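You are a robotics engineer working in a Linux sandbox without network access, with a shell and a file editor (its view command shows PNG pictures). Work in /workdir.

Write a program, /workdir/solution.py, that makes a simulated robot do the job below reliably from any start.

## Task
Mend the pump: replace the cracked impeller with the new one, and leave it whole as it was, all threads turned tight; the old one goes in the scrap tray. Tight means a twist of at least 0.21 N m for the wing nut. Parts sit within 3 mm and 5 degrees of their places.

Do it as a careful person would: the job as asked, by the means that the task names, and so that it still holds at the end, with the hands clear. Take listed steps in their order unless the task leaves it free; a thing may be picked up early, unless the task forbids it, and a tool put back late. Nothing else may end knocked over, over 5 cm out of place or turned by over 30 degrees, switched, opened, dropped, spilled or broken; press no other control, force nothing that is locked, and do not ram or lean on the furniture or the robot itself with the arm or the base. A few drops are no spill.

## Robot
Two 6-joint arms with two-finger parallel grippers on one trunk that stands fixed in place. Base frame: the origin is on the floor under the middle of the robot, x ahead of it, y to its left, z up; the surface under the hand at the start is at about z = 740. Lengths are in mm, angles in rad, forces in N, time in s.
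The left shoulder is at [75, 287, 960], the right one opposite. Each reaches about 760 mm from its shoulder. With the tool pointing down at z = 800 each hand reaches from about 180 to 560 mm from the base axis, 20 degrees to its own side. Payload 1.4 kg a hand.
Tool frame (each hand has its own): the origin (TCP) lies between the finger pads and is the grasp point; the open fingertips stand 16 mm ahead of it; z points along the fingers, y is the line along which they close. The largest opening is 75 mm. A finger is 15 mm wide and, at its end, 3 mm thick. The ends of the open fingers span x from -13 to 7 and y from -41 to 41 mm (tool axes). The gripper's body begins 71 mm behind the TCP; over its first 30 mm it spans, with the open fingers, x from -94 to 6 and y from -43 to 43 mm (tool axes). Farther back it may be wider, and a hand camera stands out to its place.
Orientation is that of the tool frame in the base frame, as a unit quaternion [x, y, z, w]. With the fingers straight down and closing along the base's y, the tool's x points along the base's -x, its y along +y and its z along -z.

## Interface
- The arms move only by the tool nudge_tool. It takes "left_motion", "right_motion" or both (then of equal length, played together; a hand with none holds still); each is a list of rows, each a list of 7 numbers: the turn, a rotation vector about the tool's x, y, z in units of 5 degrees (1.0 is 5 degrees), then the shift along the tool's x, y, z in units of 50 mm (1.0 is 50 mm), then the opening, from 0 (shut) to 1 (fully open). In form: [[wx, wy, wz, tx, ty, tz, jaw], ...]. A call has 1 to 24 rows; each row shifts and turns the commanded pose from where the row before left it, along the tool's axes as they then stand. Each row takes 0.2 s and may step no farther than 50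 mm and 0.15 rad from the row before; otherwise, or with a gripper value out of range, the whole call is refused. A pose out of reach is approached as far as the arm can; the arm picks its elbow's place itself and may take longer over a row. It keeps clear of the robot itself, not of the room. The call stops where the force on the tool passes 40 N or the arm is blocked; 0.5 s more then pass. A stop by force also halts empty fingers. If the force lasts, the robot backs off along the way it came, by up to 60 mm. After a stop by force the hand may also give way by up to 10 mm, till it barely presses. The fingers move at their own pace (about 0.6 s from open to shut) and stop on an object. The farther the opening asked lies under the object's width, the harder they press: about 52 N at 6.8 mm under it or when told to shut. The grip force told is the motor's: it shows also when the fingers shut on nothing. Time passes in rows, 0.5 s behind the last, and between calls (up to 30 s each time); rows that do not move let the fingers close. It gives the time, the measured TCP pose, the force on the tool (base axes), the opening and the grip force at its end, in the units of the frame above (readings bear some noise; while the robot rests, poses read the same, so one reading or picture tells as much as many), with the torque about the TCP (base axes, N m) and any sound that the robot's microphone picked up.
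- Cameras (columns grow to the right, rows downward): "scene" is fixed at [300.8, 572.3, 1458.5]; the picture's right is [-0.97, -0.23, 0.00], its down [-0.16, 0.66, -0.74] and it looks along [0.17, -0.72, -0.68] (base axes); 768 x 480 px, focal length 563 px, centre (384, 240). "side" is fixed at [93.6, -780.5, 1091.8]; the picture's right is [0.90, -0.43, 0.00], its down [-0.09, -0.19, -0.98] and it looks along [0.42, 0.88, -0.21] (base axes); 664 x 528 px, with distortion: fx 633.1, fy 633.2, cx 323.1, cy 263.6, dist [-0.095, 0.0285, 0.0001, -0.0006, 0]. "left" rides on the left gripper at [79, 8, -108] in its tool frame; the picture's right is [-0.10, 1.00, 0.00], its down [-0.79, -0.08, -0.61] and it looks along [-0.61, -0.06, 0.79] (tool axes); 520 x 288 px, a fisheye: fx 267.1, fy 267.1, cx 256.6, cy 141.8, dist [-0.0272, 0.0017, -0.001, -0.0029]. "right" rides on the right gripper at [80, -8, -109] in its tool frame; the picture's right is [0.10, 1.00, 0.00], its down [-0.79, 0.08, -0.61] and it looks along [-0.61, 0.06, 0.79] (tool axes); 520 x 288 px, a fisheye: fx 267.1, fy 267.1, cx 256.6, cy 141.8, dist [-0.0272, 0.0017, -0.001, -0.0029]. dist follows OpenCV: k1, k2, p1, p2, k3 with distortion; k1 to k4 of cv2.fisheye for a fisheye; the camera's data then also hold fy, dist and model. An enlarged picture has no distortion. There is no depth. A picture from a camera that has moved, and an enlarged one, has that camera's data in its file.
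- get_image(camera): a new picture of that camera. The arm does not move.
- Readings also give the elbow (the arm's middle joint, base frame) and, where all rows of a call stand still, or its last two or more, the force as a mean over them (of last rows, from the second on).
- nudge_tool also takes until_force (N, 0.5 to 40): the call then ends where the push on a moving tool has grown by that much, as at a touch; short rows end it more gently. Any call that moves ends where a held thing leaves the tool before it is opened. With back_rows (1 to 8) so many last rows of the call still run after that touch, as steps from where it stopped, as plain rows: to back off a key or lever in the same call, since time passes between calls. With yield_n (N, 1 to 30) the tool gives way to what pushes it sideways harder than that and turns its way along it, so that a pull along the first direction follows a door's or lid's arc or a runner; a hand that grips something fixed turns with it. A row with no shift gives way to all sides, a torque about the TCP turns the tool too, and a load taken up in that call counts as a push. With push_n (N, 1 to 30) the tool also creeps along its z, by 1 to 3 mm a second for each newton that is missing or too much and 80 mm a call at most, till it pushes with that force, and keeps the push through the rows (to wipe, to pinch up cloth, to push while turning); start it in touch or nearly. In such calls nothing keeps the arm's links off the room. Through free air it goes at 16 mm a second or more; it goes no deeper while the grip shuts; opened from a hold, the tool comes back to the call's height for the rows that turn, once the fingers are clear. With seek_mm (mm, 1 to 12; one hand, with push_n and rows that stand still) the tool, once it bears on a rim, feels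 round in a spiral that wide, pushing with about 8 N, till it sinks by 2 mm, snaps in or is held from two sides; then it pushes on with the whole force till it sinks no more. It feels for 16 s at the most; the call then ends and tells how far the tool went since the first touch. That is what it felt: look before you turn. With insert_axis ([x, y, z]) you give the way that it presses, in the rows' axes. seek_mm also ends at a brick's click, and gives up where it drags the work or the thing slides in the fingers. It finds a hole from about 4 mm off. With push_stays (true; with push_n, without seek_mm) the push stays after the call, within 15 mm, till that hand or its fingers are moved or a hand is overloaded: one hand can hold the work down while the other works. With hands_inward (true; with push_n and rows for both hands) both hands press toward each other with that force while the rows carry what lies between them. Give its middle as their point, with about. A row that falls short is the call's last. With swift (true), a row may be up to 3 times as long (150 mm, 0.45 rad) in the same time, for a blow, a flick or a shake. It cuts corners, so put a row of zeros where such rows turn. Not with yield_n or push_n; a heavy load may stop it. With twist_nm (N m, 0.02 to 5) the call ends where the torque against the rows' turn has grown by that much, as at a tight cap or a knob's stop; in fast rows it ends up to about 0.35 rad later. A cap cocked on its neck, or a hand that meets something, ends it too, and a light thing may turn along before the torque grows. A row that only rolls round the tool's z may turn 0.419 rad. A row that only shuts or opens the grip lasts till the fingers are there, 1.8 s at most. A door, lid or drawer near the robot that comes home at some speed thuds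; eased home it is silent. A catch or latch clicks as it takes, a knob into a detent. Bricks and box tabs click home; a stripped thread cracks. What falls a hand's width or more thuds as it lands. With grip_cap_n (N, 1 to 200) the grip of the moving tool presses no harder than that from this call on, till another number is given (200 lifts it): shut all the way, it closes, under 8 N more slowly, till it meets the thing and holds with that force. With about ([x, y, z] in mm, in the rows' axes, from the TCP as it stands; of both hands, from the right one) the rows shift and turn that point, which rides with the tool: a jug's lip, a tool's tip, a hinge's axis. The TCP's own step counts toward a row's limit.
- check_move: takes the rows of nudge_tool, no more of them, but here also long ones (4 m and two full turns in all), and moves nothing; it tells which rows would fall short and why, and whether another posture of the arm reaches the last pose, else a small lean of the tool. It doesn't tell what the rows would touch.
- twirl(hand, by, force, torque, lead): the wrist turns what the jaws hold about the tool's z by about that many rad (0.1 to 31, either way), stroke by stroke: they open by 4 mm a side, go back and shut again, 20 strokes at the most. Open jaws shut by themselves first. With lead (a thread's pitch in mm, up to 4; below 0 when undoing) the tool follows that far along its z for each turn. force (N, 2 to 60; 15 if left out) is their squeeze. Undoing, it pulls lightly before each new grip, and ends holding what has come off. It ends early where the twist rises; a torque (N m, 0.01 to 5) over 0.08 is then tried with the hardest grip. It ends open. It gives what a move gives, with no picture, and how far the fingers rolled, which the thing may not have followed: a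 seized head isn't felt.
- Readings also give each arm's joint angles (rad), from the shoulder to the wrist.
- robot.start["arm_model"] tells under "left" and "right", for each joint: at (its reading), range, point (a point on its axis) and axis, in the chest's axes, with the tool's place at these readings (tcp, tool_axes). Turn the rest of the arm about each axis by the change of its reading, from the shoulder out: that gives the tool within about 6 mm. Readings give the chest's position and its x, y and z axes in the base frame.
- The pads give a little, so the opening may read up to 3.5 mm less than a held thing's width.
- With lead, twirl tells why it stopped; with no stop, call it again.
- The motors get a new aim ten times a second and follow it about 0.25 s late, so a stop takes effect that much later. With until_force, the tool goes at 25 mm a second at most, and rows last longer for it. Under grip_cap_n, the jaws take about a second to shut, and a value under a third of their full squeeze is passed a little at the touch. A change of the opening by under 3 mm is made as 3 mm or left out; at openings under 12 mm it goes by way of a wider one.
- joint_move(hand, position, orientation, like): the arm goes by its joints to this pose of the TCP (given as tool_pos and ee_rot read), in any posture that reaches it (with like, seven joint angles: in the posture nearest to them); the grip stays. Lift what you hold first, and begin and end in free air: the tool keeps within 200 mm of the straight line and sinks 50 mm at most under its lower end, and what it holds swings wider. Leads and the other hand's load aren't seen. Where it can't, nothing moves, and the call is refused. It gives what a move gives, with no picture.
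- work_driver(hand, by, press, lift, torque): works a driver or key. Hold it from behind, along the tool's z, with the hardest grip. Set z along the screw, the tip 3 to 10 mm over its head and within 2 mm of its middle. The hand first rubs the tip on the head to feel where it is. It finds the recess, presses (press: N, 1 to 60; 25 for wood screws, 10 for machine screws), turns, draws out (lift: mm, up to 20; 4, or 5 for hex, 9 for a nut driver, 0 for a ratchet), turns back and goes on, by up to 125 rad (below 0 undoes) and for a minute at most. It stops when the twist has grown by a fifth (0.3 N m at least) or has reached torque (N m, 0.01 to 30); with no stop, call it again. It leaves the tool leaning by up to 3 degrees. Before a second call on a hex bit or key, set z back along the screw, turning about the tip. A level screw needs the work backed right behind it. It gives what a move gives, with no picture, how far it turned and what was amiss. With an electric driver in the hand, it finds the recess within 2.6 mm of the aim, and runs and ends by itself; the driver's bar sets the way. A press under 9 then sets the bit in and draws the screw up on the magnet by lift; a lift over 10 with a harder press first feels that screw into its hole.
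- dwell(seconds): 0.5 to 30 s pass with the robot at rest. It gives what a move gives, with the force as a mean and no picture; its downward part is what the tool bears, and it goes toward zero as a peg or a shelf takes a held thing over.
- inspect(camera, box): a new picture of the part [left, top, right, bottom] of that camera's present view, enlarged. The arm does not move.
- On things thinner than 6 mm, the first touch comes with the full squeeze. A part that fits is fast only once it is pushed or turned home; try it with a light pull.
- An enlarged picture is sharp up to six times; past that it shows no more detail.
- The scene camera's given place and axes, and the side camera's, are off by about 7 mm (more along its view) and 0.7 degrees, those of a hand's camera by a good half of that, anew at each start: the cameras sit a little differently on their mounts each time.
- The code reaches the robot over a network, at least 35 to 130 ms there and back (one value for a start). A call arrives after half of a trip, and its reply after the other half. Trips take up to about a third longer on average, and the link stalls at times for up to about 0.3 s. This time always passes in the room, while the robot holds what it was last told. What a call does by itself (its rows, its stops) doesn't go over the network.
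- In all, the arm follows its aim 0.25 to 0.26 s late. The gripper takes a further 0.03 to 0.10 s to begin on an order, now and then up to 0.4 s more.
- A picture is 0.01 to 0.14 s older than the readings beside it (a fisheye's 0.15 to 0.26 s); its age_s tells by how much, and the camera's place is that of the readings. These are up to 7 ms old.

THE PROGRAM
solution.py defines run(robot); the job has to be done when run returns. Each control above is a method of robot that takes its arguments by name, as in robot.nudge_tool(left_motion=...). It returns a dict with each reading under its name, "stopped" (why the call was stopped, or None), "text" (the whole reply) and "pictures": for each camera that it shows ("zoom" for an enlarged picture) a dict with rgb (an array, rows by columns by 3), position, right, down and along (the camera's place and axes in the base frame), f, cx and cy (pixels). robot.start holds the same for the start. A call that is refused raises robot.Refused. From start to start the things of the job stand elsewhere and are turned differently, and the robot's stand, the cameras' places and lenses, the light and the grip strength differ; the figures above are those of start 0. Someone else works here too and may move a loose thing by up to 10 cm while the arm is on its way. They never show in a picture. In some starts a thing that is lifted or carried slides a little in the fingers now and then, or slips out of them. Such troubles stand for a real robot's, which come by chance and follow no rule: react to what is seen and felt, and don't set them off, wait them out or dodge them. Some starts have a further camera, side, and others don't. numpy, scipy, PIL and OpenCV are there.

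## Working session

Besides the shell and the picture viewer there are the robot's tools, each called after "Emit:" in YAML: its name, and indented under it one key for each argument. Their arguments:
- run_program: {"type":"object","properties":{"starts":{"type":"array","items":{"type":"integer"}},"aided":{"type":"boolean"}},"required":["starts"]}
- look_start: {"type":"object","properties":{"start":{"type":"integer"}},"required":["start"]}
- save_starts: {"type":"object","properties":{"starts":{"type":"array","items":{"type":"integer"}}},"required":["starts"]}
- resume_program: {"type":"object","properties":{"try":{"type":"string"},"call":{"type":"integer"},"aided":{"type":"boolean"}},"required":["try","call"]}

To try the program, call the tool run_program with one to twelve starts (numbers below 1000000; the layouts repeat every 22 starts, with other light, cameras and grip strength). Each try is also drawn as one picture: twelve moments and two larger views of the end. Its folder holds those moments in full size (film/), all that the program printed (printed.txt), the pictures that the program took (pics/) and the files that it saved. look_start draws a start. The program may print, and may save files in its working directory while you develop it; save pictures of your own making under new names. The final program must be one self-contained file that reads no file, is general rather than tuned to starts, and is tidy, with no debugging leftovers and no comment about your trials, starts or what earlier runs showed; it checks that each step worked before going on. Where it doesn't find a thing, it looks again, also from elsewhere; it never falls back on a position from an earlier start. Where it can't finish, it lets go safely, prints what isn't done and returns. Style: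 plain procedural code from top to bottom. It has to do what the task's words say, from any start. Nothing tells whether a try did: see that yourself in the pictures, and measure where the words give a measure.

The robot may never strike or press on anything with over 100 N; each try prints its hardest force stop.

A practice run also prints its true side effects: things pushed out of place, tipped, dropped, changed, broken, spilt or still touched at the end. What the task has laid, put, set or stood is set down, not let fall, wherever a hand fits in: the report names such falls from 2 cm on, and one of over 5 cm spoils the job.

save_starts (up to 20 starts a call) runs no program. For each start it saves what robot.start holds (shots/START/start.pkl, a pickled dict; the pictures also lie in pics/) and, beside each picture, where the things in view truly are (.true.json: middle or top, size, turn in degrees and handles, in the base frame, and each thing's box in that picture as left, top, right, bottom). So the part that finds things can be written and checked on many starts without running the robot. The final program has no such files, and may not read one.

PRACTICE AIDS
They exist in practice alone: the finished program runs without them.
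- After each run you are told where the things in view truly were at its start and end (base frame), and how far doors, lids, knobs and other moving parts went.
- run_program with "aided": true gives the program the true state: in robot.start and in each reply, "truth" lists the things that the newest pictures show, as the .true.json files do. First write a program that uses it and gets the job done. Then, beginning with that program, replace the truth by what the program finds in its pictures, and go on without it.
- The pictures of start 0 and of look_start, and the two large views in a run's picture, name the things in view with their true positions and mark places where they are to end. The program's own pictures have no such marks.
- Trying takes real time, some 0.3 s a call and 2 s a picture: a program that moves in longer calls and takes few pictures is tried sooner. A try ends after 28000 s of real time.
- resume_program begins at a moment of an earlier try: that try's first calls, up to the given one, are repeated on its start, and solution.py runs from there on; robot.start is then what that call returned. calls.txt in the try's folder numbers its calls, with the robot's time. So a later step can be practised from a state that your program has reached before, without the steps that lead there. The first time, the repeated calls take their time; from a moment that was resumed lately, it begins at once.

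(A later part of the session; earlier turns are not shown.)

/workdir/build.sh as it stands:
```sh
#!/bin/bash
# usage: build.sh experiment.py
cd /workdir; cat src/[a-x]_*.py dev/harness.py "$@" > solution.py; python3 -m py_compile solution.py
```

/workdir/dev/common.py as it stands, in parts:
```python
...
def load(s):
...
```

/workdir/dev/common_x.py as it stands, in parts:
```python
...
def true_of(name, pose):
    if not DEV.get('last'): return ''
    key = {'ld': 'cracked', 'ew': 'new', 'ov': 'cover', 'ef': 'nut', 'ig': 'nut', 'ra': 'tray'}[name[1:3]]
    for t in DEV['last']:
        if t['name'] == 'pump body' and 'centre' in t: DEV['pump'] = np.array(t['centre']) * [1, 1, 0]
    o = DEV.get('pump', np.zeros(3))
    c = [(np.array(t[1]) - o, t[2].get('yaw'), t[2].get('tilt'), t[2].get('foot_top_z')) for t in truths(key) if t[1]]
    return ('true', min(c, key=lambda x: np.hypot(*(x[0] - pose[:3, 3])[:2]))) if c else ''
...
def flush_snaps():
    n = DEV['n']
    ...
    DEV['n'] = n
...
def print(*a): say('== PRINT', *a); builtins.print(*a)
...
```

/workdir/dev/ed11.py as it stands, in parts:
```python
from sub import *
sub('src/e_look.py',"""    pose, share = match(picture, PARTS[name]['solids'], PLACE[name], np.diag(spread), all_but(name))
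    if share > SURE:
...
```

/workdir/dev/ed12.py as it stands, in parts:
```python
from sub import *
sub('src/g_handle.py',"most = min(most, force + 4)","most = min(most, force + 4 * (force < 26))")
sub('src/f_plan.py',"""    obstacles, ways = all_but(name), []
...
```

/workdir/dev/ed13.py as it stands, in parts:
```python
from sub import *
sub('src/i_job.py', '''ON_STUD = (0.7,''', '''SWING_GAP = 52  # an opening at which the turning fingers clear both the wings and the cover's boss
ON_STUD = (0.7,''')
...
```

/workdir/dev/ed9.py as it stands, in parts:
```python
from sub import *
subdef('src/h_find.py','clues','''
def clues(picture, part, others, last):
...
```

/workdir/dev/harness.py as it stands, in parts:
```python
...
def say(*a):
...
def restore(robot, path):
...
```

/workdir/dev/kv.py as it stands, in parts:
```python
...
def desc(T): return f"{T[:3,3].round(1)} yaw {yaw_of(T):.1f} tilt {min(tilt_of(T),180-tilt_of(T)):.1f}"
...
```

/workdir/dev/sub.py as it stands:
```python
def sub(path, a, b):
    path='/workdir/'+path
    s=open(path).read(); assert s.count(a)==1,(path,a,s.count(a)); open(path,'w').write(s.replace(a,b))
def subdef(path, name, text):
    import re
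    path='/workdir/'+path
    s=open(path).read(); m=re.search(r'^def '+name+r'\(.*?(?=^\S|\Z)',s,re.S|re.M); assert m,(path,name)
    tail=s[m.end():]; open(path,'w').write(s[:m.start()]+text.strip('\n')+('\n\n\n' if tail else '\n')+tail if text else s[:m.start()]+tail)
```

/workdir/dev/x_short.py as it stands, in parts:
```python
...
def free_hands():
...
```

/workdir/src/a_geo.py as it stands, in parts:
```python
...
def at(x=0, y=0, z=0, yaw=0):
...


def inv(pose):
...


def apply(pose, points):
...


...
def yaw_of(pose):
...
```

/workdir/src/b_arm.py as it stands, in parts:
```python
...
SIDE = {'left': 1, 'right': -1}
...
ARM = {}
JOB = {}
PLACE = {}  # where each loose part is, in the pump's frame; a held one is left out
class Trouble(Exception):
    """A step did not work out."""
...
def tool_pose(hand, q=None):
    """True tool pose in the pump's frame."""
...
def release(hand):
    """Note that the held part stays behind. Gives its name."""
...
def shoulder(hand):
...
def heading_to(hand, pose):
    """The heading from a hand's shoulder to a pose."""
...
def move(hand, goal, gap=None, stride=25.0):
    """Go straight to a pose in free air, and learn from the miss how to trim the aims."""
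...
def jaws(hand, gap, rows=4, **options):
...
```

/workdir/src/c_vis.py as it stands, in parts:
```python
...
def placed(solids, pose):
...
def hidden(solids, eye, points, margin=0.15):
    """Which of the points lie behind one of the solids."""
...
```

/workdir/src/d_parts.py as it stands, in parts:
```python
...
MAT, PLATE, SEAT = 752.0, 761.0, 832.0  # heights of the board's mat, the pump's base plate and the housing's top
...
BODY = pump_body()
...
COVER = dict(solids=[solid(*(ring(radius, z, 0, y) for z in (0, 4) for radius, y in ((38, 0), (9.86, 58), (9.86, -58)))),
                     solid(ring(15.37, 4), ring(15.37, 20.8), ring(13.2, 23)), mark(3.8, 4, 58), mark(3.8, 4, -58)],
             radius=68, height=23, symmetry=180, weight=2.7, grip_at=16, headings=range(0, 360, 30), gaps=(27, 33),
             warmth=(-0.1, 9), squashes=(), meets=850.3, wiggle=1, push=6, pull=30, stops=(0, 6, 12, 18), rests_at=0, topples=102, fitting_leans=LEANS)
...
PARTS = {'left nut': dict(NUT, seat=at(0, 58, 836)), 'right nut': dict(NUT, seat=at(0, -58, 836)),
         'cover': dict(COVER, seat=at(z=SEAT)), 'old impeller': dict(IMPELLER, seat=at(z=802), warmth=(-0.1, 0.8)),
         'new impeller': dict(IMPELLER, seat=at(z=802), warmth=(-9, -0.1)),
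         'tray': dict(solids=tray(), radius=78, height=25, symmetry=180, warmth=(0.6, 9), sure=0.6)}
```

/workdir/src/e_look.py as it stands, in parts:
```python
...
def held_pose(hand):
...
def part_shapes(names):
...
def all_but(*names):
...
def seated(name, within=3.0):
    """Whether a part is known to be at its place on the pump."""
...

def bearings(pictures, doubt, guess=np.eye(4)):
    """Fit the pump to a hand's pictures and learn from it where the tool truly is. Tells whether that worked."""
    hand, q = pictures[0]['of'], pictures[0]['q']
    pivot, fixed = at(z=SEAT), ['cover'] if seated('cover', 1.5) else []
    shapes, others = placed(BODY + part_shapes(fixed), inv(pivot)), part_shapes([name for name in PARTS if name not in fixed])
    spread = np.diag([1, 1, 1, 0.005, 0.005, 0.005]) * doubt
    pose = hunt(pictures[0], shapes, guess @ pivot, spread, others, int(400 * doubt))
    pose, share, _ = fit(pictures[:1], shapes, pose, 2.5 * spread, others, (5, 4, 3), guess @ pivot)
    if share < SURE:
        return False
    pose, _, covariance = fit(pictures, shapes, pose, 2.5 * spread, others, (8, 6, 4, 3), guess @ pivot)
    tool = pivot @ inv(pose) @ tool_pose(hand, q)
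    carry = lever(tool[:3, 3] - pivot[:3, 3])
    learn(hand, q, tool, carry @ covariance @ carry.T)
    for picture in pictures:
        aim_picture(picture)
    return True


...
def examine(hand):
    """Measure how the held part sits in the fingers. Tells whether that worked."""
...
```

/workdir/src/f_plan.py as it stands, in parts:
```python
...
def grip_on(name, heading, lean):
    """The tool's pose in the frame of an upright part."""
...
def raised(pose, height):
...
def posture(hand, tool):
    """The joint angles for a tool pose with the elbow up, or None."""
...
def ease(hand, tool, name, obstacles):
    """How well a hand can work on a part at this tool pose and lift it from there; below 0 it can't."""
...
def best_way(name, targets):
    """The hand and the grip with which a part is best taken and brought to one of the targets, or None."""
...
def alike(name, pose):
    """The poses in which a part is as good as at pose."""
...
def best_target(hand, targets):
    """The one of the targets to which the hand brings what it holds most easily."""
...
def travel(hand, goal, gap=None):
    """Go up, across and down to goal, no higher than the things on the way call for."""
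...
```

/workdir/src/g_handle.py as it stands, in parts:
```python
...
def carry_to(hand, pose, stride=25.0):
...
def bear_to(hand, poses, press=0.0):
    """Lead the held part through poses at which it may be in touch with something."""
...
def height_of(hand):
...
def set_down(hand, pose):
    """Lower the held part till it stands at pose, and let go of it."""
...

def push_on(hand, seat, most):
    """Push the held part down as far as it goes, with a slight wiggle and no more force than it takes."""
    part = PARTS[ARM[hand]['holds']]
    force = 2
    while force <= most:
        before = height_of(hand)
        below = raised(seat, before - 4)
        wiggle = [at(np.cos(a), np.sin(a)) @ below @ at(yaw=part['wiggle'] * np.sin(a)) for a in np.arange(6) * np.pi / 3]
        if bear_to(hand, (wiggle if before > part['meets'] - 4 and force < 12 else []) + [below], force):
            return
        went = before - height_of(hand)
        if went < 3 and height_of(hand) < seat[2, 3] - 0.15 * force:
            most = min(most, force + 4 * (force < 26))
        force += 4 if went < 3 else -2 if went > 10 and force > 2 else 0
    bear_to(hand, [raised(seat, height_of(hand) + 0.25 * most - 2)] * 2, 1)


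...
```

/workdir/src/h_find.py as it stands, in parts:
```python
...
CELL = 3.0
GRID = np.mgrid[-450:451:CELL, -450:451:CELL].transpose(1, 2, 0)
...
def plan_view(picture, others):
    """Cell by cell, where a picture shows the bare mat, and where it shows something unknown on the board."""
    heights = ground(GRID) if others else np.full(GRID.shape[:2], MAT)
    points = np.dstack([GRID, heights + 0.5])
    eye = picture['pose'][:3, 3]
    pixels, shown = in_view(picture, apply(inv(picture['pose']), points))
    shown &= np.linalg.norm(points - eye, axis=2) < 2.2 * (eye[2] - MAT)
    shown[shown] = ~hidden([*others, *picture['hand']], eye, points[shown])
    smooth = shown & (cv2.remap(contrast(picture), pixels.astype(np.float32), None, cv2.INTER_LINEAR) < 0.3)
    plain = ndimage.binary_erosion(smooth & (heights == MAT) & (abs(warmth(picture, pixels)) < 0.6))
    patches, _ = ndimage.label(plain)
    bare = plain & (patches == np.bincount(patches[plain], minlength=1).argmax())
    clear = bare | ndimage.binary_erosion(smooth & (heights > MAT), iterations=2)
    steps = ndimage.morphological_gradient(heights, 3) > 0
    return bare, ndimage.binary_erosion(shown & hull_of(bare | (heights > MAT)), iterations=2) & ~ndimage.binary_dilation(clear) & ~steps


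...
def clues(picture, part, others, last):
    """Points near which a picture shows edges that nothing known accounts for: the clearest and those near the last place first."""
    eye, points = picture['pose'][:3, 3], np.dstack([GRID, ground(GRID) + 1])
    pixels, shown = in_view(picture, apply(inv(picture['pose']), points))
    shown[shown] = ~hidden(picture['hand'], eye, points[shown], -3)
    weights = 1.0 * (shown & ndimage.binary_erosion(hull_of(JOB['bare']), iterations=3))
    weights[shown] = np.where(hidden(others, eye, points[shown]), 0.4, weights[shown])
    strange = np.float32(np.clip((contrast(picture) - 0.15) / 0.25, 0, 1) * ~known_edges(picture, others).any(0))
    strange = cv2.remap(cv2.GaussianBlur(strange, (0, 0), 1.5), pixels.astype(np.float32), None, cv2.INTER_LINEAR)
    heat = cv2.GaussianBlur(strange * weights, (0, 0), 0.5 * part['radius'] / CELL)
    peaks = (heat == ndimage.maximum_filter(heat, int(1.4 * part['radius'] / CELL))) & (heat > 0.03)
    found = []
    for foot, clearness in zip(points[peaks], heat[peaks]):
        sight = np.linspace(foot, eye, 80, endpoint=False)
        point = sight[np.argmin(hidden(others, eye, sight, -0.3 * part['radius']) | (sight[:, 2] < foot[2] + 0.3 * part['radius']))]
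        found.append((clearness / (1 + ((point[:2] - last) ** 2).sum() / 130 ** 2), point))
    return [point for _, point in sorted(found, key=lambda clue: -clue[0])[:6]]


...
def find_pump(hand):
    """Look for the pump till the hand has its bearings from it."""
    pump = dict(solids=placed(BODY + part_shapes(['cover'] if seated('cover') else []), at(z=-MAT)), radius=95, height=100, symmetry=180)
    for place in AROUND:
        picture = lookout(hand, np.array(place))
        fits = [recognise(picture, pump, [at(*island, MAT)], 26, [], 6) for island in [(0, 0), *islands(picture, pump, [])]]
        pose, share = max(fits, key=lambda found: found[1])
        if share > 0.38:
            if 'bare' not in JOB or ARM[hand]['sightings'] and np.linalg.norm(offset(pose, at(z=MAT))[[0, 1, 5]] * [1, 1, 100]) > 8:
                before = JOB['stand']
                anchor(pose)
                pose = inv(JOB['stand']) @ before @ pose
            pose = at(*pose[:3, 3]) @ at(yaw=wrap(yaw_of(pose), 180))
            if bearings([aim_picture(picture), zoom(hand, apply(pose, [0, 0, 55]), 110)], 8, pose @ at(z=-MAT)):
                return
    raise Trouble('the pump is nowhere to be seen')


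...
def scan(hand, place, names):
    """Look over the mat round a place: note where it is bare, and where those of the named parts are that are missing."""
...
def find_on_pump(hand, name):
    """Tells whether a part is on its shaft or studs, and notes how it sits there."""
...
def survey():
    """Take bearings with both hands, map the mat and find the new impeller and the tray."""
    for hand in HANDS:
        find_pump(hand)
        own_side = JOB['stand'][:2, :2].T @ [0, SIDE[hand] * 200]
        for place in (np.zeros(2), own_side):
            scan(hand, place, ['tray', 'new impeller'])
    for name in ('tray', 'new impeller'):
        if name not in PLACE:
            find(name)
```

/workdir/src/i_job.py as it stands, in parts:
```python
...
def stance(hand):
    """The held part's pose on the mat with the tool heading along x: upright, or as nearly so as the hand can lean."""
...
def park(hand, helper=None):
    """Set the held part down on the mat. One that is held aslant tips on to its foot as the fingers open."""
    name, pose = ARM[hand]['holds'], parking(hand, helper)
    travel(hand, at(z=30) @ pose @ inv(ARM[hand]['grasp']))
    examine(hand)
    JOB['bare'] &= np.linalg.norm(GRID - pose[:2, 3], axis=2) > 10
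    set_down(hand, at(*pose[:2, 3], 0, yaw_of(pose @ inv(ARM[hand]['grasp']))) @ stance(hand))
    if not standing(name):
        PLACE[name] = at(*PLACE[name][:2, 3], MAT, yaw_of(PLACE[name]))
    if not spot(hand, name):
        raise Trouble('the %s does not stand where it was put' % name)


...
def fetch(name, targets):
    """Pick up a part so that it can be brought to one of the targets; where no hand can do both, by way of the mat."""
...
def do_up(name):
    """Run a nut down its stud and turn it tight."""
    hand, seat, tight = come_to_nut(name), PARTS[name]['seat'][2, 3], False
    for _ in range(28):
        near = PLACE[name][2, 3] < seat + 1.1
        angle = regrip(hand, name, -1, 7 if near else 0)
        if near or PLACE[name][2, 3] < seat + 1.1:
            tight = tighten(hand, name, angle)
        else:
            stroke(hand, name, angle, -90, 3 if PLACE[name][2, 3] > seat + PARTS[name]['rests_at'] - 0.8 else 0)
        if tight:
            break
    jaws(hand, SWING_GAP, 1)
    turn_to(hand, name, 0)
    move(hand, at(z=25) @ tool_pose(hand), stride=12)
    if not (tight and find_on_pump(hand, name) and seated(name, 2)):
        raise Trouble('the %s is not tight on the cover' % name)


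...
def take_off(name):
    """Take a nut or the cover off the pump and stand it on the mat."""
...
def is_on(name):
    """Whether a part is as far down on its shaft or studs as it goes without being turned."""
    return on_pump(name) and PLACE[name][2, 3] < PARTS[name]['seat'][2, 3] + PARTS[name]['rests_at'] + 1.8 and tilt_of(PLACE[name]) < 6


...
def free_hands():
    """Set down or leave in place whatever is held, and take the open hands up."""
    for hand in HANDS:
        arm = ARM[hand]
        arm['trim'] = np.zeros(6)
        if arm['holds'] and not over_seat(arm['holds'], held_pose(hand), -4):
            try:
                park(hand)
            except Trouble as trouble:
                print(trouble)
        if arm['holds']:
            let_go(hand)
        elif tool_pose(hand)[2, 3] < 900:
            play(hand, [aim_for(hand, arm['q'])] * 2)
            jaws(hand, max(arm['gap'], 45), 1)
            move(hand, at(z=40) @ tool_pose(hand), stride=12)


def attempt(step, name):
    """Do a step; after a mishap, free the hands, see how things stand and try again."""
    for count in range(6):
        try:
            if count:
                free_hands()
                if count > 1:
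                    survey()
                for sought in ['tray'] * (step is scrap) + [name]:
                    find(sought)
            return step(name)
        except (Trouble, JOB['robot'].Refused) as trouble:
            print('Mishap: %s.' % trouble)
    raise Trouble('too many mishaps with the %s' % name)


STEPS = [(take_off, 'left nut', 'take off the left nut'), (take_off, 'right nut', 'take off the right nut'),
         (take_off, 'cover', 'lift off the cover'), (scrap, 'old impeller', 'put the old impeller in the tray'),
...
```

```bash
cd /workdir/dev; cat > ed14.py <<'E'
from sub import *
sub('src/h_find.py', "bare = plain & (patches == np.bincount(patches[plain], minlength=1).argmax())",
    "bare = plain & (patches == np.bincount(patches[plain], (GRID[plain] ** 2).sum(1) ** -1, 1).argmax())")
sub('src/h_find.py', "    pump = dict(solids=placed(BODY + part_shapes(['cover'] if seated('cover') else []), at(z=-MAT)), radius=95",
    "    pump = dict(solids=placed(pump_shapes(), at(z=-MAT)), radius=95")
sub('src/h_find.py', "    return [point for _, point in sorted(found, key=lambda clue: -clue[0])[:6]]",
    "    on_top = [np.r_[last, SEAT + 20]] if np.hypot(*last) < 70 else []\n    return [point for _, point in sorted(found, key=lambda clue: -clue[0])[:6]] + on_top")
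sub('src/h_find.py', '''    """Points near which a picture shows edges that nothing known accounts for: the clearest and those near the last place first."""''',
    '''    """Points near which a picture shows edges that nothing known accounts for: the clearest and those near the last place first.
    A part that was last over the pump may also lie on its top."""''')
sub('src/h_find.py', '''        own_side = JOB['stand'][:2, :2].T @ [0, SIDE[hand] * 200]
        for place in (np.zeros(2), own_side):
            scan(hand, place, ['tray', 'new impeller'])''', '''        for x, y in ((0, 0), (0, 200), (-130, 280)):
            scan(hand, np.array([x, SIDE[hand] * y]), ['tray', 'new impeller'])''')
sub('src/e_look.py', '''def bearings(''', '''def pump_shapes():
    """The pump and its cover, whose edges count only if it is seated. A missing cover may well lie on top."""
    cover = part_shapes(['cover']) or placed(COVER['solids'], at(z=SEAT))
    return BODY + [dict(body, outlined=seated('cover', 2)) for body in cover]


def bearings(''')
sub('src/e_look.py', '''    pivot, fixed = at(z=SEAT), ['cover'] if seated('cover', 1.5) else []
    shapes, others = placed(BODY + part_shapes(fixed), inv(pivot)), part_shapes([name for name in PARTS if name not in fixed])
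''', '''    pivot = at(z=SEAT)
    shapes, others = placed(pump_shapes(), inv(pivot)), part_shapes([name for name in PARTS if name != 'cover'])
''')
subdef('src/i_job.py', 'parking', '''
def free_places(hand):
    """Poses in which the held part would stand wholly on the bare mat: the near, roomy and handy ones first."""
    stood, free = stance(hand), ndimage.distance_transform_edt(JOB['bare']) * CELL
    for other, pose in PLACE.items():
        free = np.minimum(free, np.linalg.norm(GRID - pose[:2, 3], axis=2) - PARTS[other]['radius'] - 15)
    below = np.insert(GRID[::2, ::2].reshape(-1, 2), 2, MAT - 1, axis=1)
    footprint = below[hidden(placed(PARTS[ARM[hand]['holds']]['solids'], stood), np.array([0, 0, 5000]), below, -3)]
    here, found = held_pose(hand)[:2, 3], []
    for place, swing in product(GRID[::5, ::5][free[::5, ::5] > 15], (0, 60, -60, 120, -120)):
        pose = at(*place, 0, heading_to(hand, at(*place)) + swing)
        margin = ndimage.map_coordinates(free, (apply(pose, footprint)[:, :2] - GRID[0, 0]).T / CELL, order=0).min()
        if margin > 3:
            way = np.linalg.norm(place - here) + 0.5 * np.linalg.norm(place - shoulder(hand))
            found.append((way + 2 * abs(swing) - 8 * min(margin, 20), pose @ stood))
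    return [pose for _, pose in sorted(found, key=lambda entry: entry[0])]


def parking(hand, helper=None):
    """A pose on the bare mat for the held part, within easy reach of the hand and of the helper, if any."""
    name, grip = ARM[hand]['holds'], inv(ARM[hand]['grasp'])
    obstacles = all_but(name)
    for helpers, wanted, pose in product(([helper], []) if helper else ([],), (0.15, 0.06, 0.0), free_places(hand)):
        tools = [(hand, pose @ grip)] + [(one, at(*pose[:2, 3], MAT) @ grip_on(name, heading_to(one, pose), 15)) for one in helpers]
        if all(ease(one, tool, name, obstacles) > wanted for one, tool in tools):
            return pose
    raise Trouble('there is no free place for the %s' % name)
''')
sub('src/i_job.py', '''    JOB['bare'] &= np.linalg.norm(GRID - pose[:2, 3], axis=2) > 10
    set_down(hand, at(*pose[:2, 3], 0, yaw_of(pose @ inv(ARM[hand]['grasp']))) @ stance(hand))
''', '''    try:
        set_down(hand, at(*pose[:2, 3], 0, yaw_of(pose @ inv(ARM[hand]['grasp']))) @ stance(hand))
    except Trouble:
        JOB['bare'] &= np.linalg.norm(GRID - pose[:2, 3], axis=2) > 10
        raise
''')
sub('src/g_handle.py', '''def push_on(''', '''def touch_down(hand):
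    """Lower the held part till it rests on whatever is below it."""
    pose = held_pose(hand)
    while height_of(hand) < pose[2, 3] + 6 and pose[2, 3] > MAT - 20:
        pose = at(z=-5) @ pose
        bear_to(hand, [pose])


def push_on(''')
sub('src/i_job.py', '''                print(trouble)
        if arm['holds']:
''', '''                print('Mishap: %s.' % trouble)
                if arm['holds']:
                    touch_down(hand)
        if arm['holds']:
''')
sub('src/i_job.py', "    if not (tight and find_on_pump(hand, name) and seated(name, 2)):", "    if not (tight and find_on_pump(hand, name) and PLACE[name][2, 3] < seat + 2):")
sub('src/i_job.py', "PARTS[name]['rests_at'] + 1.8 and", "PARTS[name]['rests_at'] + 2.4 and")
E
python3 ed14.py; grep -n "seated(" ../src/*.py; cat mock.py | head -70
```

```text
../src/e_look.py:83:def seated(name, within=3.0):
../src/e_look.py:105:    return BODY + [dict(body, outlined=seated('cover', 2)) for body in cover]
../src/g_handle.py:43:        if not (spot(hand, name) if standing(name) or seated(name) else spot(hand, name, (3, 3, 3, 0.05, 0.05, 0.08))):
import sys, os, glob, types
sys.path.insert(0, '/workdir/dev')
from common import load
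for f in sorted(glob.glob('/workdir/src/[a-x]_*.py')): exec(compile(open(f).read(), f, 'exec'))
exec(open('/workdir/dev/harness.py').read())
W = {}
class Mock:
    class Refused(Exception): pass
    def __init__(s, d): s.start = d; s.r = dict(d); s.aim = {}; s.t = 0; s.minroom = 9
    def nudge_tool(s, **k):
        h = [h for h in HANDS if h + '_motion' in k][0]; a = ARM[h]; rows = k[h + '_motion']; assert 1 <= len(rows) <= 24
        aim = s.aim.get(h, forward(h, a['q'])[0]); q = a['q']
        for r in rows:
            lim = 3 if k.get('swift') else 1
            assert np.linalg.norm(r[3:6]) <= lim and np.radians(5 * np.linalg.norm(r[:3])) <= .15 * lim
            aim = aim @ frame(turn(np.radians(5 * np.array(r[:3]))), 50 * np.array(r[3:6])); q2 = inverse(h, aim, q)
            if q2 is None: say('!!! IK fail'); W['bad'] = W.get('bad', 0) + 1
            else: q = q2
            s.minroom = min(s.minroom, room(h, q))
        s.aim[h] = aim; s.t += .2 * len(rows) + .6; T = forward(h, q)[0]
        if a['holds']:
            n = a['holds']; P = inv(JOB['stand']) @ T @ a['grasp']; floor = MAT; top = 2000
            if np.hypot(*(P[:2, 3] - PARTS[n]['seat'][:2, 3])) < 25: floor = PARTS[n]['seat'][2, 3] + PARTS[n]['rests_at']; T[:2, 3] -= (P[:2, 3] - PARTS[n]['seat'][:2, 3]) * (P[2, 3] < PARTS[n]['meets'])
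            T[2, 3] += max(floor - P[2, 3], 0); q = inverse(h, T, q)
        gap = rows[-1][6] * 75; tool = inv(JOB['stand']) @ T; tz = 0
        if gap == 0:
            n = a['holds'] or min(PLACE, key=lambda n: np.linalg.norm(PLACE[n][:3, 3] + [0, 0, PARTS[n].get('grip_at', 900)] - tool[:3, 3])); gap = 11 if 'imp' in n else 30.8
            if n in NUTS and n in PLACE and W.get('up'): tz = max(0, 836 - PLACE[n][2, 3]) * 360 * .009
        s.r = dict(s.r, **{h + '_joint angles': np.insert(q, 2, 0), h + '_tool_pos': T[:3, 3], h + '_finger_gap': gap, h + '_wrist_torque': [0, 0, tz]}, time=s.t, stopped=None, text='')
        return s.r
def calibrate(hand):
    move(hand, inv(JOB['stand']) @ at(330, SIDE[hand] * 250, 900) @ pointing(0, 0)); move(hand, at(z=70) @ tool_pose(hand))
def snap(hand, w=None): return {}
def look(*a): return {}
def bearings(*a): return True
def spot(hand, name, *a): return True
def examine(hand): return True
def find_on_pump(hand, name): return True
def find_pump(hand):
    lookout(hand, np.zeros(2))
    if 'bare' not in JOB: anchor(inv(JOB['stand']) @ W['pump'])
def comb(*a): pass
def scan(hand, place, names):
    lookout(hand, place); G = GRID
    for n in names: PLACE.setdefault(n, W[n])
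    b = (abs(G[..., 0] + 12) < 148) & (abs(G[..., 1]) < 380) & ~((abs(G[..., 0]) < 72) & (abs(G[..., 1]) < 92)) & ~((G[..., 0] > 0) & (abs(G[..., 1]) < 90))
    for x, y, r in ((-95, 175, 8), (-95, 245, 8), (*W['new impeller'][:2, 3], 38), (*W['new impeller'][:2, 3] + [25, 0], 35)): b &= np.hypot(G[..., 0] - x, G[..., 1] - y) > r
    JOB['bare'] = b & ~((abs(G[..., 0] - 85) < 72) & (abs(G[..., 1] + 230) < 68))
_ctn = come_to_nut
def come_to_nut(name): W['last'] = dict(PLACE); return _ctn(name)
_du = do_up
def do_up(name): W['up'] = 1; return _du(name)
exec(open('/workdir/dev/common_x.py').read())
def checkpoint(n): pass
def keep(*a): pass
STEPS = [(globals()[s.__name__ if s.__name__ != 'outer' else s], n, w) for s, n, w in STEPS]
os.makedirs('/tmp/mock', exist_ok=True); os.chdir('/tmp/mock')
for s in map(int, sys.argv[1:]):
    d, T = load(s); W.clear(); c = np.array(T['pump body'][0]['centre']) * [1, 1, 0]; W['pump'] = at(*c)
    t = T['new impeller'][0]; W['new impeller'] = at(*(np.array(t['centre']) - c)[:2], MAT, t['yaw'] + 90); W['tray'] = at(70, -230, MAT)
    DEV.update(n=0, out=open(f'log{s}.txt', 'w'), t0=time.time()); m = Mock(d); run(m); DEV['out'].close()
    L = open(f'log{s}.txt').read().split('\n')
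    builtins.print(s, c[:2], 'calls', DEV['n'], 't', round(m.t), 'cpu', round(time.time() - DEV['t0']), 'room', round(m.minroom, 2), 'bad', W.get('bad'), [l.split(' ', 1)[1][:90] for l in L if '!!' in l][:3])
    builtins.print('    ', *[' '.join(l.split()[1:]).replace('(None,) ','').replace('752.','').split('] yaw')[0].split(' [-3')[0].split(' [ ')[0] if 0 else (' '.join(l.split('parking')[1].replace('(None,)','').split('752')[0].split()) if 'parking' in l else l.split('way')[1].split('[')[0].strip()+'/'+l.split()[-1]) for l in L if 'parking' in l or ' way ' in l], sep=' | ')
```

```bash
cd /workdir/dev; python3 - <<'E'
from sub import *
sub('src/h_find.py', "(GRID[plain] ** 2).sum(1) ** -1, 1)", "1 / (100 ** 2 + (GRID[plain] ** 2).sum(1)), 1)")
sub('src/e_look.py', "seated('cover', 2)", "seated('cover', 1.5)")
E
cat > q4.py <<'E'
exec(open('kv.py').read())
import time,os
for run in sorted(glob.glob('../runs/04[0]_*')+glob.glob('../runs/037_*')):
    cps=sorted(int(re.findall(r'cp_(\d+)',f)[0]) for f in glob.glob(run+'/cp_[0-9]*.pkl'))
    st=pickle.load(open(f'{run}/cp_{cps[1]}.pkl','rb'))
    ARM.update(st['ARM']);JOB.update(st['JOB']);PLACE.clear();PLACE.update(st['PLACE'])
    hand,grip=best_way('cover',[PLACE['cover']])
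    ARM[hand]['q']=posture(hand,at(z=25)@PLACE['cover']@grip)
    P=PLACE.pop('cover');ARM[hand].update(holds='cover',grasp=inv(grip),squash=0)
    t=time.time();fp=free_places(hand);t1=time.time()-t
    try: p=desc(parking(hand))
    except Trouble as e: p=e
    t2=time.time()-t-t1
    ok=sum(ease(hand,x@grip,'cover',all_but('cover'))>0.15 for x in fp[:60])
    print(run[8:],JOB['stand'][:2,3].round(),hand,len(fp),ok,p,round(t1,1),round(t2,1))
    ARM[hand]['holds']=None
E
python3 q4.py; python3 mock.py 0 14 3 5 1
```

```text
037_start108 [463.  -6.] right 453 37 [ -90. -240.  752.] yaw -20.7 tilt 0.0 0.1 0.1
037_start122 [465. -69.] right 343 47 [ -90. -195.  752.] yaw -21.0 tilt 0.0 0.1 0.1
037_start123 [402.  42.] left 474 60 [ 90. 150. 752.] yaw 17.0 tilt 0.0 0.1 0.1
037_start124 [507.  72.] left 306 19 [-105. -165.  752.] yaw -18.6 tilt 0.0 0.1 0.1
037_start125 [451. -94.] right 581 39 [ -90. -180.  752.] yaw -26.1 tilt 0.0 0.1 0.1
037_start126 [403. -48.] right 362 45 [-105. -240.  752.] yaw -25.4 tilt 0.0 0.1 0.1
037_start127 [458.   9.] left 381 41 [ 75. 165. 752.] yaw 15.8 tilt 0.0 0.1 0.1
037_start128 [452.  -6.] right 302 37 [ -90. -240.  752.] yaw -23.5 tilt 0.0 0.1 0.1
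037_start129 [410.  52.] left 298 47 [ 75. 165. 752.] yaw 19.3 tilt 0.0 0.1 0.1
037_start131 [ 462. -119.] right 557 39 [ -90. -180.  752.] yaw -30.0 tilt 0.0 0.1 0.1
037_start132 [458. -63.] right 354 44 [-105. -210.  752.] yaw -25.2 tilt 0.0 0.1 0.1
037_start134 [ 461. -102.] right 291 51 [ -90. -180.  752.] yaw -28.6 tilt 0.0 0.1 0.1
040_start130 [464.  -5.] right 474 41 [ -90. -240.  752.] yaw -20.6 tilt 0.0 0.1 0.1
040_start133 [408.  50.] left 393 60 [ 90. 165. 752.] yaw 19.9 tilt 0.0 0.1 0.1
040_start135 [ 407. -107.] right 562 43 [ -75. -180.  752.] yaw -25.7 tilt 0.0 0.1 0.1
040_start136 [ 414. -106.] right 467 24 [ -90. -180.  752.] yaw -28.9 tilt 0.0 0.1 0.1
040_start137 [412. -64.] right 358 32 [-105. -240.  752.] yaw -26.7 tilt 0.0 0.1 0.1
040_start138 [411. -56.] right 482 7 [ -75. -210.  752.] yaw -22.6 tilt 0.0 0.1 0.1
040_start139 [416. -62.] right 182 7 [ -75. -210.  752.] yaw -26.5 tilt 0.0 0.1 0.1
040_start140 [395.  67.] left 492 55 [ 60. 180. 752.] yaw 21.9 tilt 0.0 0.1 0.1
040_start141 [456.   4.] right 386 49 [ -90. -240.  752.] yaw -19.4 tilt 0.0 0.1 0.1
040_start142 [ 413. -112.] right 567 46 [ -90. -180.  752.] yaw -31.4 tilt 0.0 0.1 0.1
040_start146 [503.  69.] left 317 18 [-105. -180.  752.] yaw -19.4 tilt 0.0 0.1 0.1
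040_start168 [505.  66.] left 309 16 [-105. -180.  752.] yaw -18.8 tilt 0.0 0.1 0.1
0 [455. -50.] calls 479 t 856 cpu 11 room 0.14 bad None []
     | [-75. 120. | [ -90. -120. | cover right/15.0 | [-105. -240. | old impeller right/15.0 | new impeller None None/None | new impeller left/15.0 | ('right',) [-120. 60. | new impeller right/15.0 | cover right/15.0 | left nut left/15.0 | right nut right/15.0
14 [505. 100.] calls 460 t 818 cpu 9 room 0.05 bad None []
     | [-105. 75. | [-105. -60. | cover left/15.0 | [-105. -180. | old impeller right/35.0 | new impeller left/15.0 | cover left/25.0 | left nut left/15.0 | right nut left/25.0
3 [ 405. -100.] calls 458 t 818 cpu 9 room 0.11 bad None []
     | [-105. 60. | [-105. -75. | cover right/15.0 | [ -90. -180. | old impeller right/15.0 | new impeller right/15.0 | cover right/15.0 | left nut left/15.0 | right nut right/15.0
5 [405. -50.] calls 471 t 838 cpu 9 room 0.14 bad None []
     | [-75. 120. | [ -75. -120. | cover right/15.0 | [-105. -240. | old impeller right/15.0 | new impeller left/15.0 | cover right/15.0 | left nut left/15.0 | right nut right/15.0
1 [405.  50.] calls 468 t 835 cpu 8 room 0.14 bad None []
     | [-90. 120. | [ -75. -120. | cover left/15.0 | [-30. 285. | old impeller right/15.0 | new impeller left/15.0 | cover left/15.0 | left nut left/15.0 | right nut right/15.0
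```

```bash
cd /workdir; cat dev/x_base.py dev/x_survey.py dev/r2.py 2>/dev/null | head -60; cat dev/lr.sh dev/lg.sh
```

```text
import numpy as np, cv2, pickle, os, time, sys
from scipy.spatial.transform import Rotation as Rot
np.set_printoptions(precision=2,suppress=True,linewidth=200)
DOWN=np.diag([-1.,1,-1])
S={}
LOG=[]
def init(robot):
    S['robot']=robot; S['r']=robot.start; S['jaw']={h:robot.start[h+'_finger_gap']/75 for h in('left','right')}
def pose(h):
    r=S['r']; return np.array(r[h+'_tool_pos']),Rot.from_quat(r[h+'_ee_rot']).as_matrix()
def ori(yaw,lean=0):
    return Rot.from_euler('z',yaw,degrees=True).as_matrix()@Rot.from_euler('y',-lean,degrees=True).as_matrix()@DOWN
def rows(p0,R0,p1,R1,jaw,step=30,n=None):
    w=Rot.from_matrix(R0.T@R1).as_rotvec()
    n=n or int(max(1,np.ceil(np.linalg.norm(p1-p0)/step),np.ceil(np.linalg.norm(w)/0.14)))
    out=[];R=R0
    for i in range(n):
        out.append([*(np.degrees(w/n)/5),*(R.T@(p1-p0)/n/50),jaw]); R=R@Rot.from_rotvec(w/n).as_matrix()
    return [[float(x) for x in r] for r in out]
def show(h,r):
    S['r']=r; p,R=pose(h)
    e=Rot.from_matrix(R@DOWN.T).as_euler('ZYX',degrees=True)*[1,-1,1]
    extra=[l for l in r['text'].split('\n') if not l.startswith(('time:','left_','right_','chest','left joints','right joints'))]
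    print(f"#{S['robot']._n} t",r['time'],p,e,'F',r[h+'_contact_force'],'T',r[h+'_wrist_torque'],'gap',r[h+'_finger_gap'],r[h+'_grip_force'],r['stopped'] or '',extra or '')
def nud(h,rw,**k):
    for i in range(0,len(rw),24):
        r=S['robot'].nudge_tool(**{h+'_motion':rw[i:i+24]},**k); show(h,r); S['jaw'][h]=rw[-1][6]
        LOG.append(('move',h,rw[i:i+24],k,{a:b for a,b in r.items() if a!='pictures'}))
    return r
def go(h,p,R,jaw=None,**k):
    step=k.pop('step',30)
    return nud(h,rows(*pose(h),np.array(p,float),R,min(1,S['jaw'][h]) if jaw is None else jaw,step),**k)
def snap(cam,box=None,tag=''):
    r=S['robot'].get_image(camera=cam) if box is None else S['robot'].inspect(camera=cam,box=[int(b) for b in box])
    p=dict(list(r['pictures'].values())[0]); p['cam']=cam; p['tag']=tag; p['state']={a:b for a,b in S['r'].items() if a!='pictures'}; p['truth']=r.get('truth'); p['box']=box
    LOG.append(('pic',p)); return p
def save():
    pickle.dump(LOG,open('log.pkl','wb'))
del STEPS[:]
from kv import *
from f1 import start_pics
start_pics(0); JOB['stand']=np.eye(4)
sh=shoulder('left')
print('least lean with room>.03 (natural heading)')
ds=range(200,600,30); print('   ',list(ds))
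for z in (770,800,830,860,890,920,950,980):
    row=[]
    for d in ds:
        ok=[l for l in range(-20,60,2) if room('left',posture('left',at(sh[0]+d,sh[1],z)@pointing(0,l)))>.03]
        row.append((ok[0],ok[-1]) if ok else None)
    print(z,row)
print('stroke room at +-95')
for d in (430,450,470,490,505,514,525):
    print(d,[(l,[round(float(room('left',posture('left',at(sh[0]+d,sh[1],841,y)@grip_on('left nut',0,l)))),2) for y in (-95,0,95)]) for l in (0,8,15,22,30)])
#!/bin/bash
W=${W:-190} /workdir/dev/lg.sh $1 "$2" | grep -E '==|!!|spot|pinch|examine|Traceback|Error|stopped|nudge' | sed -E "s/array//g; s/\[[^]]*\] \('true', \(\(/T(/; s/, \[[0-9., ]*\]\)\)//; s/ F \[.*gap/ gap/"
#!/bin/bash
# lg.sh run [from-regex]
sed -n "/${2:-.}/,\$p" /workdir/runs/$1/log.txt | grep -v 'bearings True 2.5 0.[5-9]' | sed 's/  */ /g; s/|[0-9]*s//; s/\[ /[/g; s/\. / /g; s/\.\]/]/g' | cut -c1-${W:-170}
```

```bash
cd /workdir; cat > dev/o2.py <<'E'
def run(robot):
    robot = restore(robot, CP)
    try:
        for shift, yaw, z in TRIALS:
            say('== trial', shift, yaw, z)
            try:
                hand = fetch('cover', alike('cover', PARTS['cover']['seat']))
                seat = best_target(hand, alike('cover', PARTS['cover']['seat']))
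                target = at(*shift, 0, yaw) @ raised(seat, z)
                travel(hand, at(z=15) @ target @ inv(ARM[hand]['grasp'])); examine(hand); carry_to(hand, target, 5); carry_to(hand, target, 5)
                jaws(hand, 46, 4); release(hand); move(hand, at(z=40) @ tool_pose(hand))
            except Trouble as e: say('== trouble', e); free_hands()
            first = [1]
            def step(name):
                if first and first.pop(): raise Trouble('staged slip')
                take_off(name)
            attempt(step, 'cover')
            say('== recovered', desc(PLACE['cover']), true_of('cover', PLACE['cover']))
    except Exception:
        import traceback; say(traceback.format_exc())
    flush_snaps()
CP='040_start139/cp_260.pkl'
TRIALS=[((0,0),0,853),((-9,-4),0,853),((6,3),12,856),((14,-10),0,858),((-4,8),-6,860),((-20,0),25,860)]
E
./build.sh dev/common_x.py dev/o2.py; grep -n '^260\|^ *260' runs/040_start139/calls.txt | head -2
```

```text
260:260 386.7 s inspect
```

Emit:
resume_program:
  try: "040_start139"
  call: 260
  aided: true

```text
start 139: the program ran to its end; ended at 2678 s after 682 calls; force stops 0; side effects: none; picture: runs/041_start139/film.png
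truly, at the start (base frame, mm): new impeller middle [447.0, 199.0, 774.0], turned -63.0 degrees; pump cover middle [405.0, -50.0, 843.0], turned -90.0 degrees; wing nut middle [405.0, 8.0, 846.0], turned -90.0 degrees; wing nut middle [405.0, -108.0, 846.0], turned -90.0 degrees; scrap tray top [475.0, -280.0, 756.0], turned -90.0 degrees; pump body middle [405.0, -50.0, 801.0], turned -90.0 degrees; pump work board middle [405.0, -50.0, 750.0], turned -90.0 degrees; scrap tray middle [475.0, -280.0, 764.0], turned -90.0 degrees
truly, at the end (base frame, mm): new impeller middle [447.0, 199.0, 774.0], turned -63.0 degrees; pump cover middle [208.0, -362.0, 760.0], turned 143.0 degrees; wing nut middle [287.0, -35.0, 762.0], turned -45.0 degrees; wing nut middle [319.0, -151.0, 759.0], turned -2.0 degrees; cracked impeller middle [405.0, -50.0, 824.0], turned -90.0 degrees; scrap tray top [475.0, -280.0, 756.0], turned -90.0 degrees; scrap tray middle [475.0, -280.0, 764.0], turned -90.0 degrees; lamp hood middle [317.0, -339.0, 533.0], turned -65.0 degrees; pump body middle [405.0, -50.0, 801.0], turned -90.0 degrees; pump work board middle [405.0, -50.0, 750.0], turned -90.0 degrees
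Mishap: staged slip.
Mishap: staged slip.
Mishap: staged slip.
Mishap: staged slip.
Mishap: something is in the way of the cover.
Mishap: the cover does not stand where it was put.
Mishap: the cover is nowhere to be seen.
Mishap: the cover is nowhere to be seen.
Mishap: the cover is nowhere to be seen.
Mishap: the cover is not where it was.
```

```bash
cd /workdir; W=200 dev/lg.sh 041_start139 | grep -E '==|!!|anyhow|parking|recognise r 68|let go' | sed -E "s/array//g" | cut -c1-200 | head -90
```

```text
#260 == trial (0, 0) 0 853
#282 == PRINT Mishap: staged slip.
#282 == free hands
#286 anyhow [153 77 775] (5.2, '[80.6 79.2 729.9] yaw 16.2 tilt 62.7')
#287 anyhow [156 -184 775] (1.6, '[66.3 -190.7 754.8] yaw -174.9 tilt 77.2')
#288 anyhow [280 94 775] (0.8, '[199.6 35.7 832.2] yaw 38.7 tilt 72.4')
#289 anyhow [-78 31 783] (15.1, '[0.4 1.7 830.6] yaw 0.6 tilt 0.6')
#289 == comb cover [0.4 1.7 830.6] yaw 0.6 tilt 0.0 ('true', (([0., 0., 843]), -90.0, 0, [832.0, 855.0]))
#291 recognise r 68 [0 0] 0.74 [0.3 0.7 831.2] yaw 0.1 tilt 0.3
#304 parking (None,) [-75 -210 752] yaw -26.5 tilt 0.0
#313 let go [-78 -209.7 814.7] yaw 3.8 tilt 15.8 F [0.41 0.29 0.2 ] T [0 0 0] gap 45.4 0.0
#315 == done step cover t None
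#315 == recovered [-75.2 -211.6 751.8] yaw -26.5 tilt 0.3 ('true', (([-74., -210., 763]), -116.0, 0, [752.0, 775.0]))
#315 == trial (-9, -4) 0 853
#333 == PRINT Mishap: staged slip.
#333 == free hands
#337 anyhow [139 76 775] (4.1, '[36.5 63.2 774.2] yaw -117.0 tilt 85.0')
#338 anyhow [158 -179 775] (2.3, '[161 -182.8 847.8] yaw 28.8 tilt 74.9')
#339 anyhow [277 93 775] (1.3, '[277.1 53.8 777.1] yaw 36.3 tilt 57.0')
#340 anyhow [-95 196 775] (3.5, '[-115.1 245.1 835.7] yaw 38.0 tilt 29.6')
#341 anyhow [-9 -3 852] (15.6, '[-15 0.3 840.2] yaw 2.3 tilt 22.3')
#341 == comb cover [-15 0.3 840.2] yaw 2.3 tilt 22.3 ('true', (([-20., -1., 852]), -88.0, 24, [823.0, 882.0]))
#353 parking (None,) [-75 -210 752] yaw -26.8 tilt 0.0
#362 let go [-76.9 -210.3 817.1] yaw 4.0 tilt 15.2 F [0.9 0.07 0.3 ] T [0.01 0.02 -0.02] gap 45.4 0.2
#364 == done step cover t None
#364 == recovered [-74.4 -210.5 752.1] yaw -26.7 tilt 0.3 ('true', (([-73., -208., 763]), -116.0, 0, [752.0, 775.0]))
#364 == trial (6, 3) 12 856
#382 == PRINT Mishap: staged slip.
#382 == free hands
#386 anyhow [128 77 775] (2.1, '[72.1 77.3 761.4] yaw -154.3 tilt 78.3')
#387 anyhow [156 -184 775] (5.3, '[135.3 -170.2 873.5] yaw 26.3 tilt 85.1')
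#388 anyhow [278 94 775] (1.8, '[285.7 60.5 772.9] yaw 28.8 tilt 55.5')
#389 anyhow [-77 34 783] (0.6, '[-26.6 -9.6 809.8] yaw 137.8 tilt 37.4')
#390 anyhow [-10 213 775] (0.0, '[16.2 144.5 855.4] yaw -49.7 tilt 85.1')
#391 anyhow [7 4 852] (14.4, '[7.6 4.7 843.2] yaw -168.5 tilt 21.1')
#391 == comb cover [7.6 4.7 843.2] yaw -168.5 tilt 21.1 ('true', (([12., 3., 855]), -78.0, 21, [822.0, 887.0]))
#401 parking (None,) [-30 180 752] yaw -159.4 tilt 0.0
#410 let go [-30.7 178.3 808.6] yaw 50.9 tilt 25.1 F [-0.09 0.2 0 ] T [0.01 0.01 -0.01] gap 45.4 0.0
#412 == done step cover t None
#412 == recovered [-31.6 181.1 752 ] yaw -159.4 tilt 0.2 ('true', (([-31., 179., 763]), -69.0, 0, [752.0, 775.0]))
#412 == trial (14, -10) 0 858
#432 == PRINT Mishap: staged slip.
#432 == free hands
#438 anyhow [104 -18 775] (11.7, '[85.4 -22.6 756.2] yaw 143.6 tilt 9.1')
#439 anyhow [156 -184 775] (2.6, '[63.6 -187.9 763.2] yaw -151.4 tilt 86.1')
#440 anyhow [287 74 775] (1.6, '[205.2 60.6 827.6] yaw 103.6 tilt 76.3')
#441 anyhow [-7 210 775] (0.0, '[36.3 123.7 848.6] yaw -52.5 tilt 84.1')
#442 anyhow [16 -12 852] (2.1, '[41.6 -35.4 802.1] yaw -38.8 tilt 19.6')
#442 == comb cover [83.2 -23.5 758.7] yaw 143.6 tilt 9.1 ('true', (([85., -24., 770]), -127.0, 9, [748.0, 793.0]))
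#456 parking (None,) [-90 -225 752] yaw 60.5 tilt 0.0
#463 !! set_down something is in the way of the cover
#463 == PRINT Mishap: something is in the way of the cover.
#463 == free hands
#463 parking (None,) [0 165 772.9] yaw 105.4 tilt 20.4
#477 let go [-230.6 -360.3 853.8] yaw -6.6 tilt 15.9 F [0.02 0.7 0.3 ] T [-0 -0.05 0.01] gap 45.1 0.0
#479 !! park the cover does not stand where it was put
#479 == PRINT Mishap: the cover does not stand where it was put.
#512 == survey [('tray', '[71.4 -231.3 752 ] yaw 0.4 tilt 0.0', ('true', (([70., -230., 764]), -90.0, 0, [752.0, 777.0]))), ('new impeller', '[42.8 251.6 752 ] yaw 26.6 tilt 0.0', ('true', (
#516 anyhow [-148 -329 777] (15.9, '[-194 -314.9 745.5] yaw -127.1 tilt 21.2')
#517 anyhow [-1 -199 800] (0.3, '[29.7 -190.8 817.2] yaw 143.7 tilt 68.7')
#518 anyhow [299 81 777] (2.3, '[244.6 2 839.6] yaw 75.8 tilt 68.9')
#519 anyhow [135 -321 777] (2.8, '[60.7 -267 784.8] yaw 29.5 tilt 81.5')
#520 anyhow [-42 -96 785] (1.5, '[9.1 -70.6 836.1] yaw 31.9 tilt 83.5')
#521 anyhow [-85 4 785] (0.3, '[-56.2 2.7 806.7] yaw 114.6 tilt 80.0')
#521 == comb cover False False
#525 anyhow [-150 -329 777] (17.8, '[-194.5 -314.1 749.5] yaw -126.9 tilt 20.9')
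#526 anyhow [0 -201 796] (2.2, '[-1.4 -241.2 819.7] yaw 161.2 tilt 88.6')
#527 anyhow [302 84 777] (4.2, '[322.6 55.5 828.6] yaw -170.9 tilt 72.8')
#528 anyhow [135 -321 777] (1.3, '[88.2 -288.7 753.6] yaw -90.7 tilt 88.1')
#529 anyhow [-45 -96 785] (-1.4, '[-41 -114.7 787.3] yaw -104.3 tilt 60.8')
#530 anyhow [-86 8 781] (1.0, '[-100.7 -41.8 814.4] yaw -51.6 tilt 60.0')
#530 == comb cover False False
#534 anyhow [-146 -339 776] (2.0, '[-141.5 -357.1 848.8] yaw -175.5 tilt 66.1')
#535 anyhow [102 -295 799] (3.0, '[61.8 -217.6 748.7] yaw -41.3 tilt 88.8')
#536 anyhow [0 -219 787] (0.6, '[-34.9 -244.1 851 ] yaw 126.3 tilt 64.2')
#537 anyhow [301 82 776] (1.7, '[219.2 18.5 798.7] yaw 122.8 tilt 46.3')
#538 anyhow [143 146 776] (1.8, '[108.7 100.8 746.3] yaw -95.9 tilt 83.0')
#539 anyhow [-54 -95 784] (2.0, '[-7.4 -78.4 839.2] yaw 41.5 tilt 74.0')
#539 == comb cover False False
#543 anyhow [97 -258 796] (4.0, '[45 -230.5 780.8] yaw -166.1 tilt 87.1')
#544 anyhow [135 -26 777] (4.3, '[178.9 -25 828 ] yaw 157.8 tilt 37.7')
#545 anyhow [-31 -24 855] (1.7, '[38 -36.1 904.1] yaw 72.3 tilt 71.1')
#546 anyhow [-95 -101 777] (0.2, '[-72 -115.3 842.7] yaw 124.1 tilt 76.0')
#547 anyhow [-103 337 777] (1.8, '[-96.7 326.3 810 ] yaw -60.7 tilt 56.5')
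#547 == comb cover False False
#551 anyhow [-151 -333 777] (16.5, '[-193.7 -315.4 744.7] yaw 52.7 tilt 22.6')
#552 anyhow [37 -198 800] (1.0, '[16.1 -231.4 804.6] yaw 68.7 tilt 79.0')
#553 anyhow [296 78 777] (2.5, '[303.6 37.8 838.4] yaw 54.0 tilt 70.0')
#554 anyhow [-43 -97 785] (-1.8, '[-41.4 -173.1 834.6] yaw 36.7 tilt 78.7')
#555 anyhow [-87 16 781] (-2.7, '[-66.6 9.7 849.9] yaw -28.8 tilt 81.2')
```

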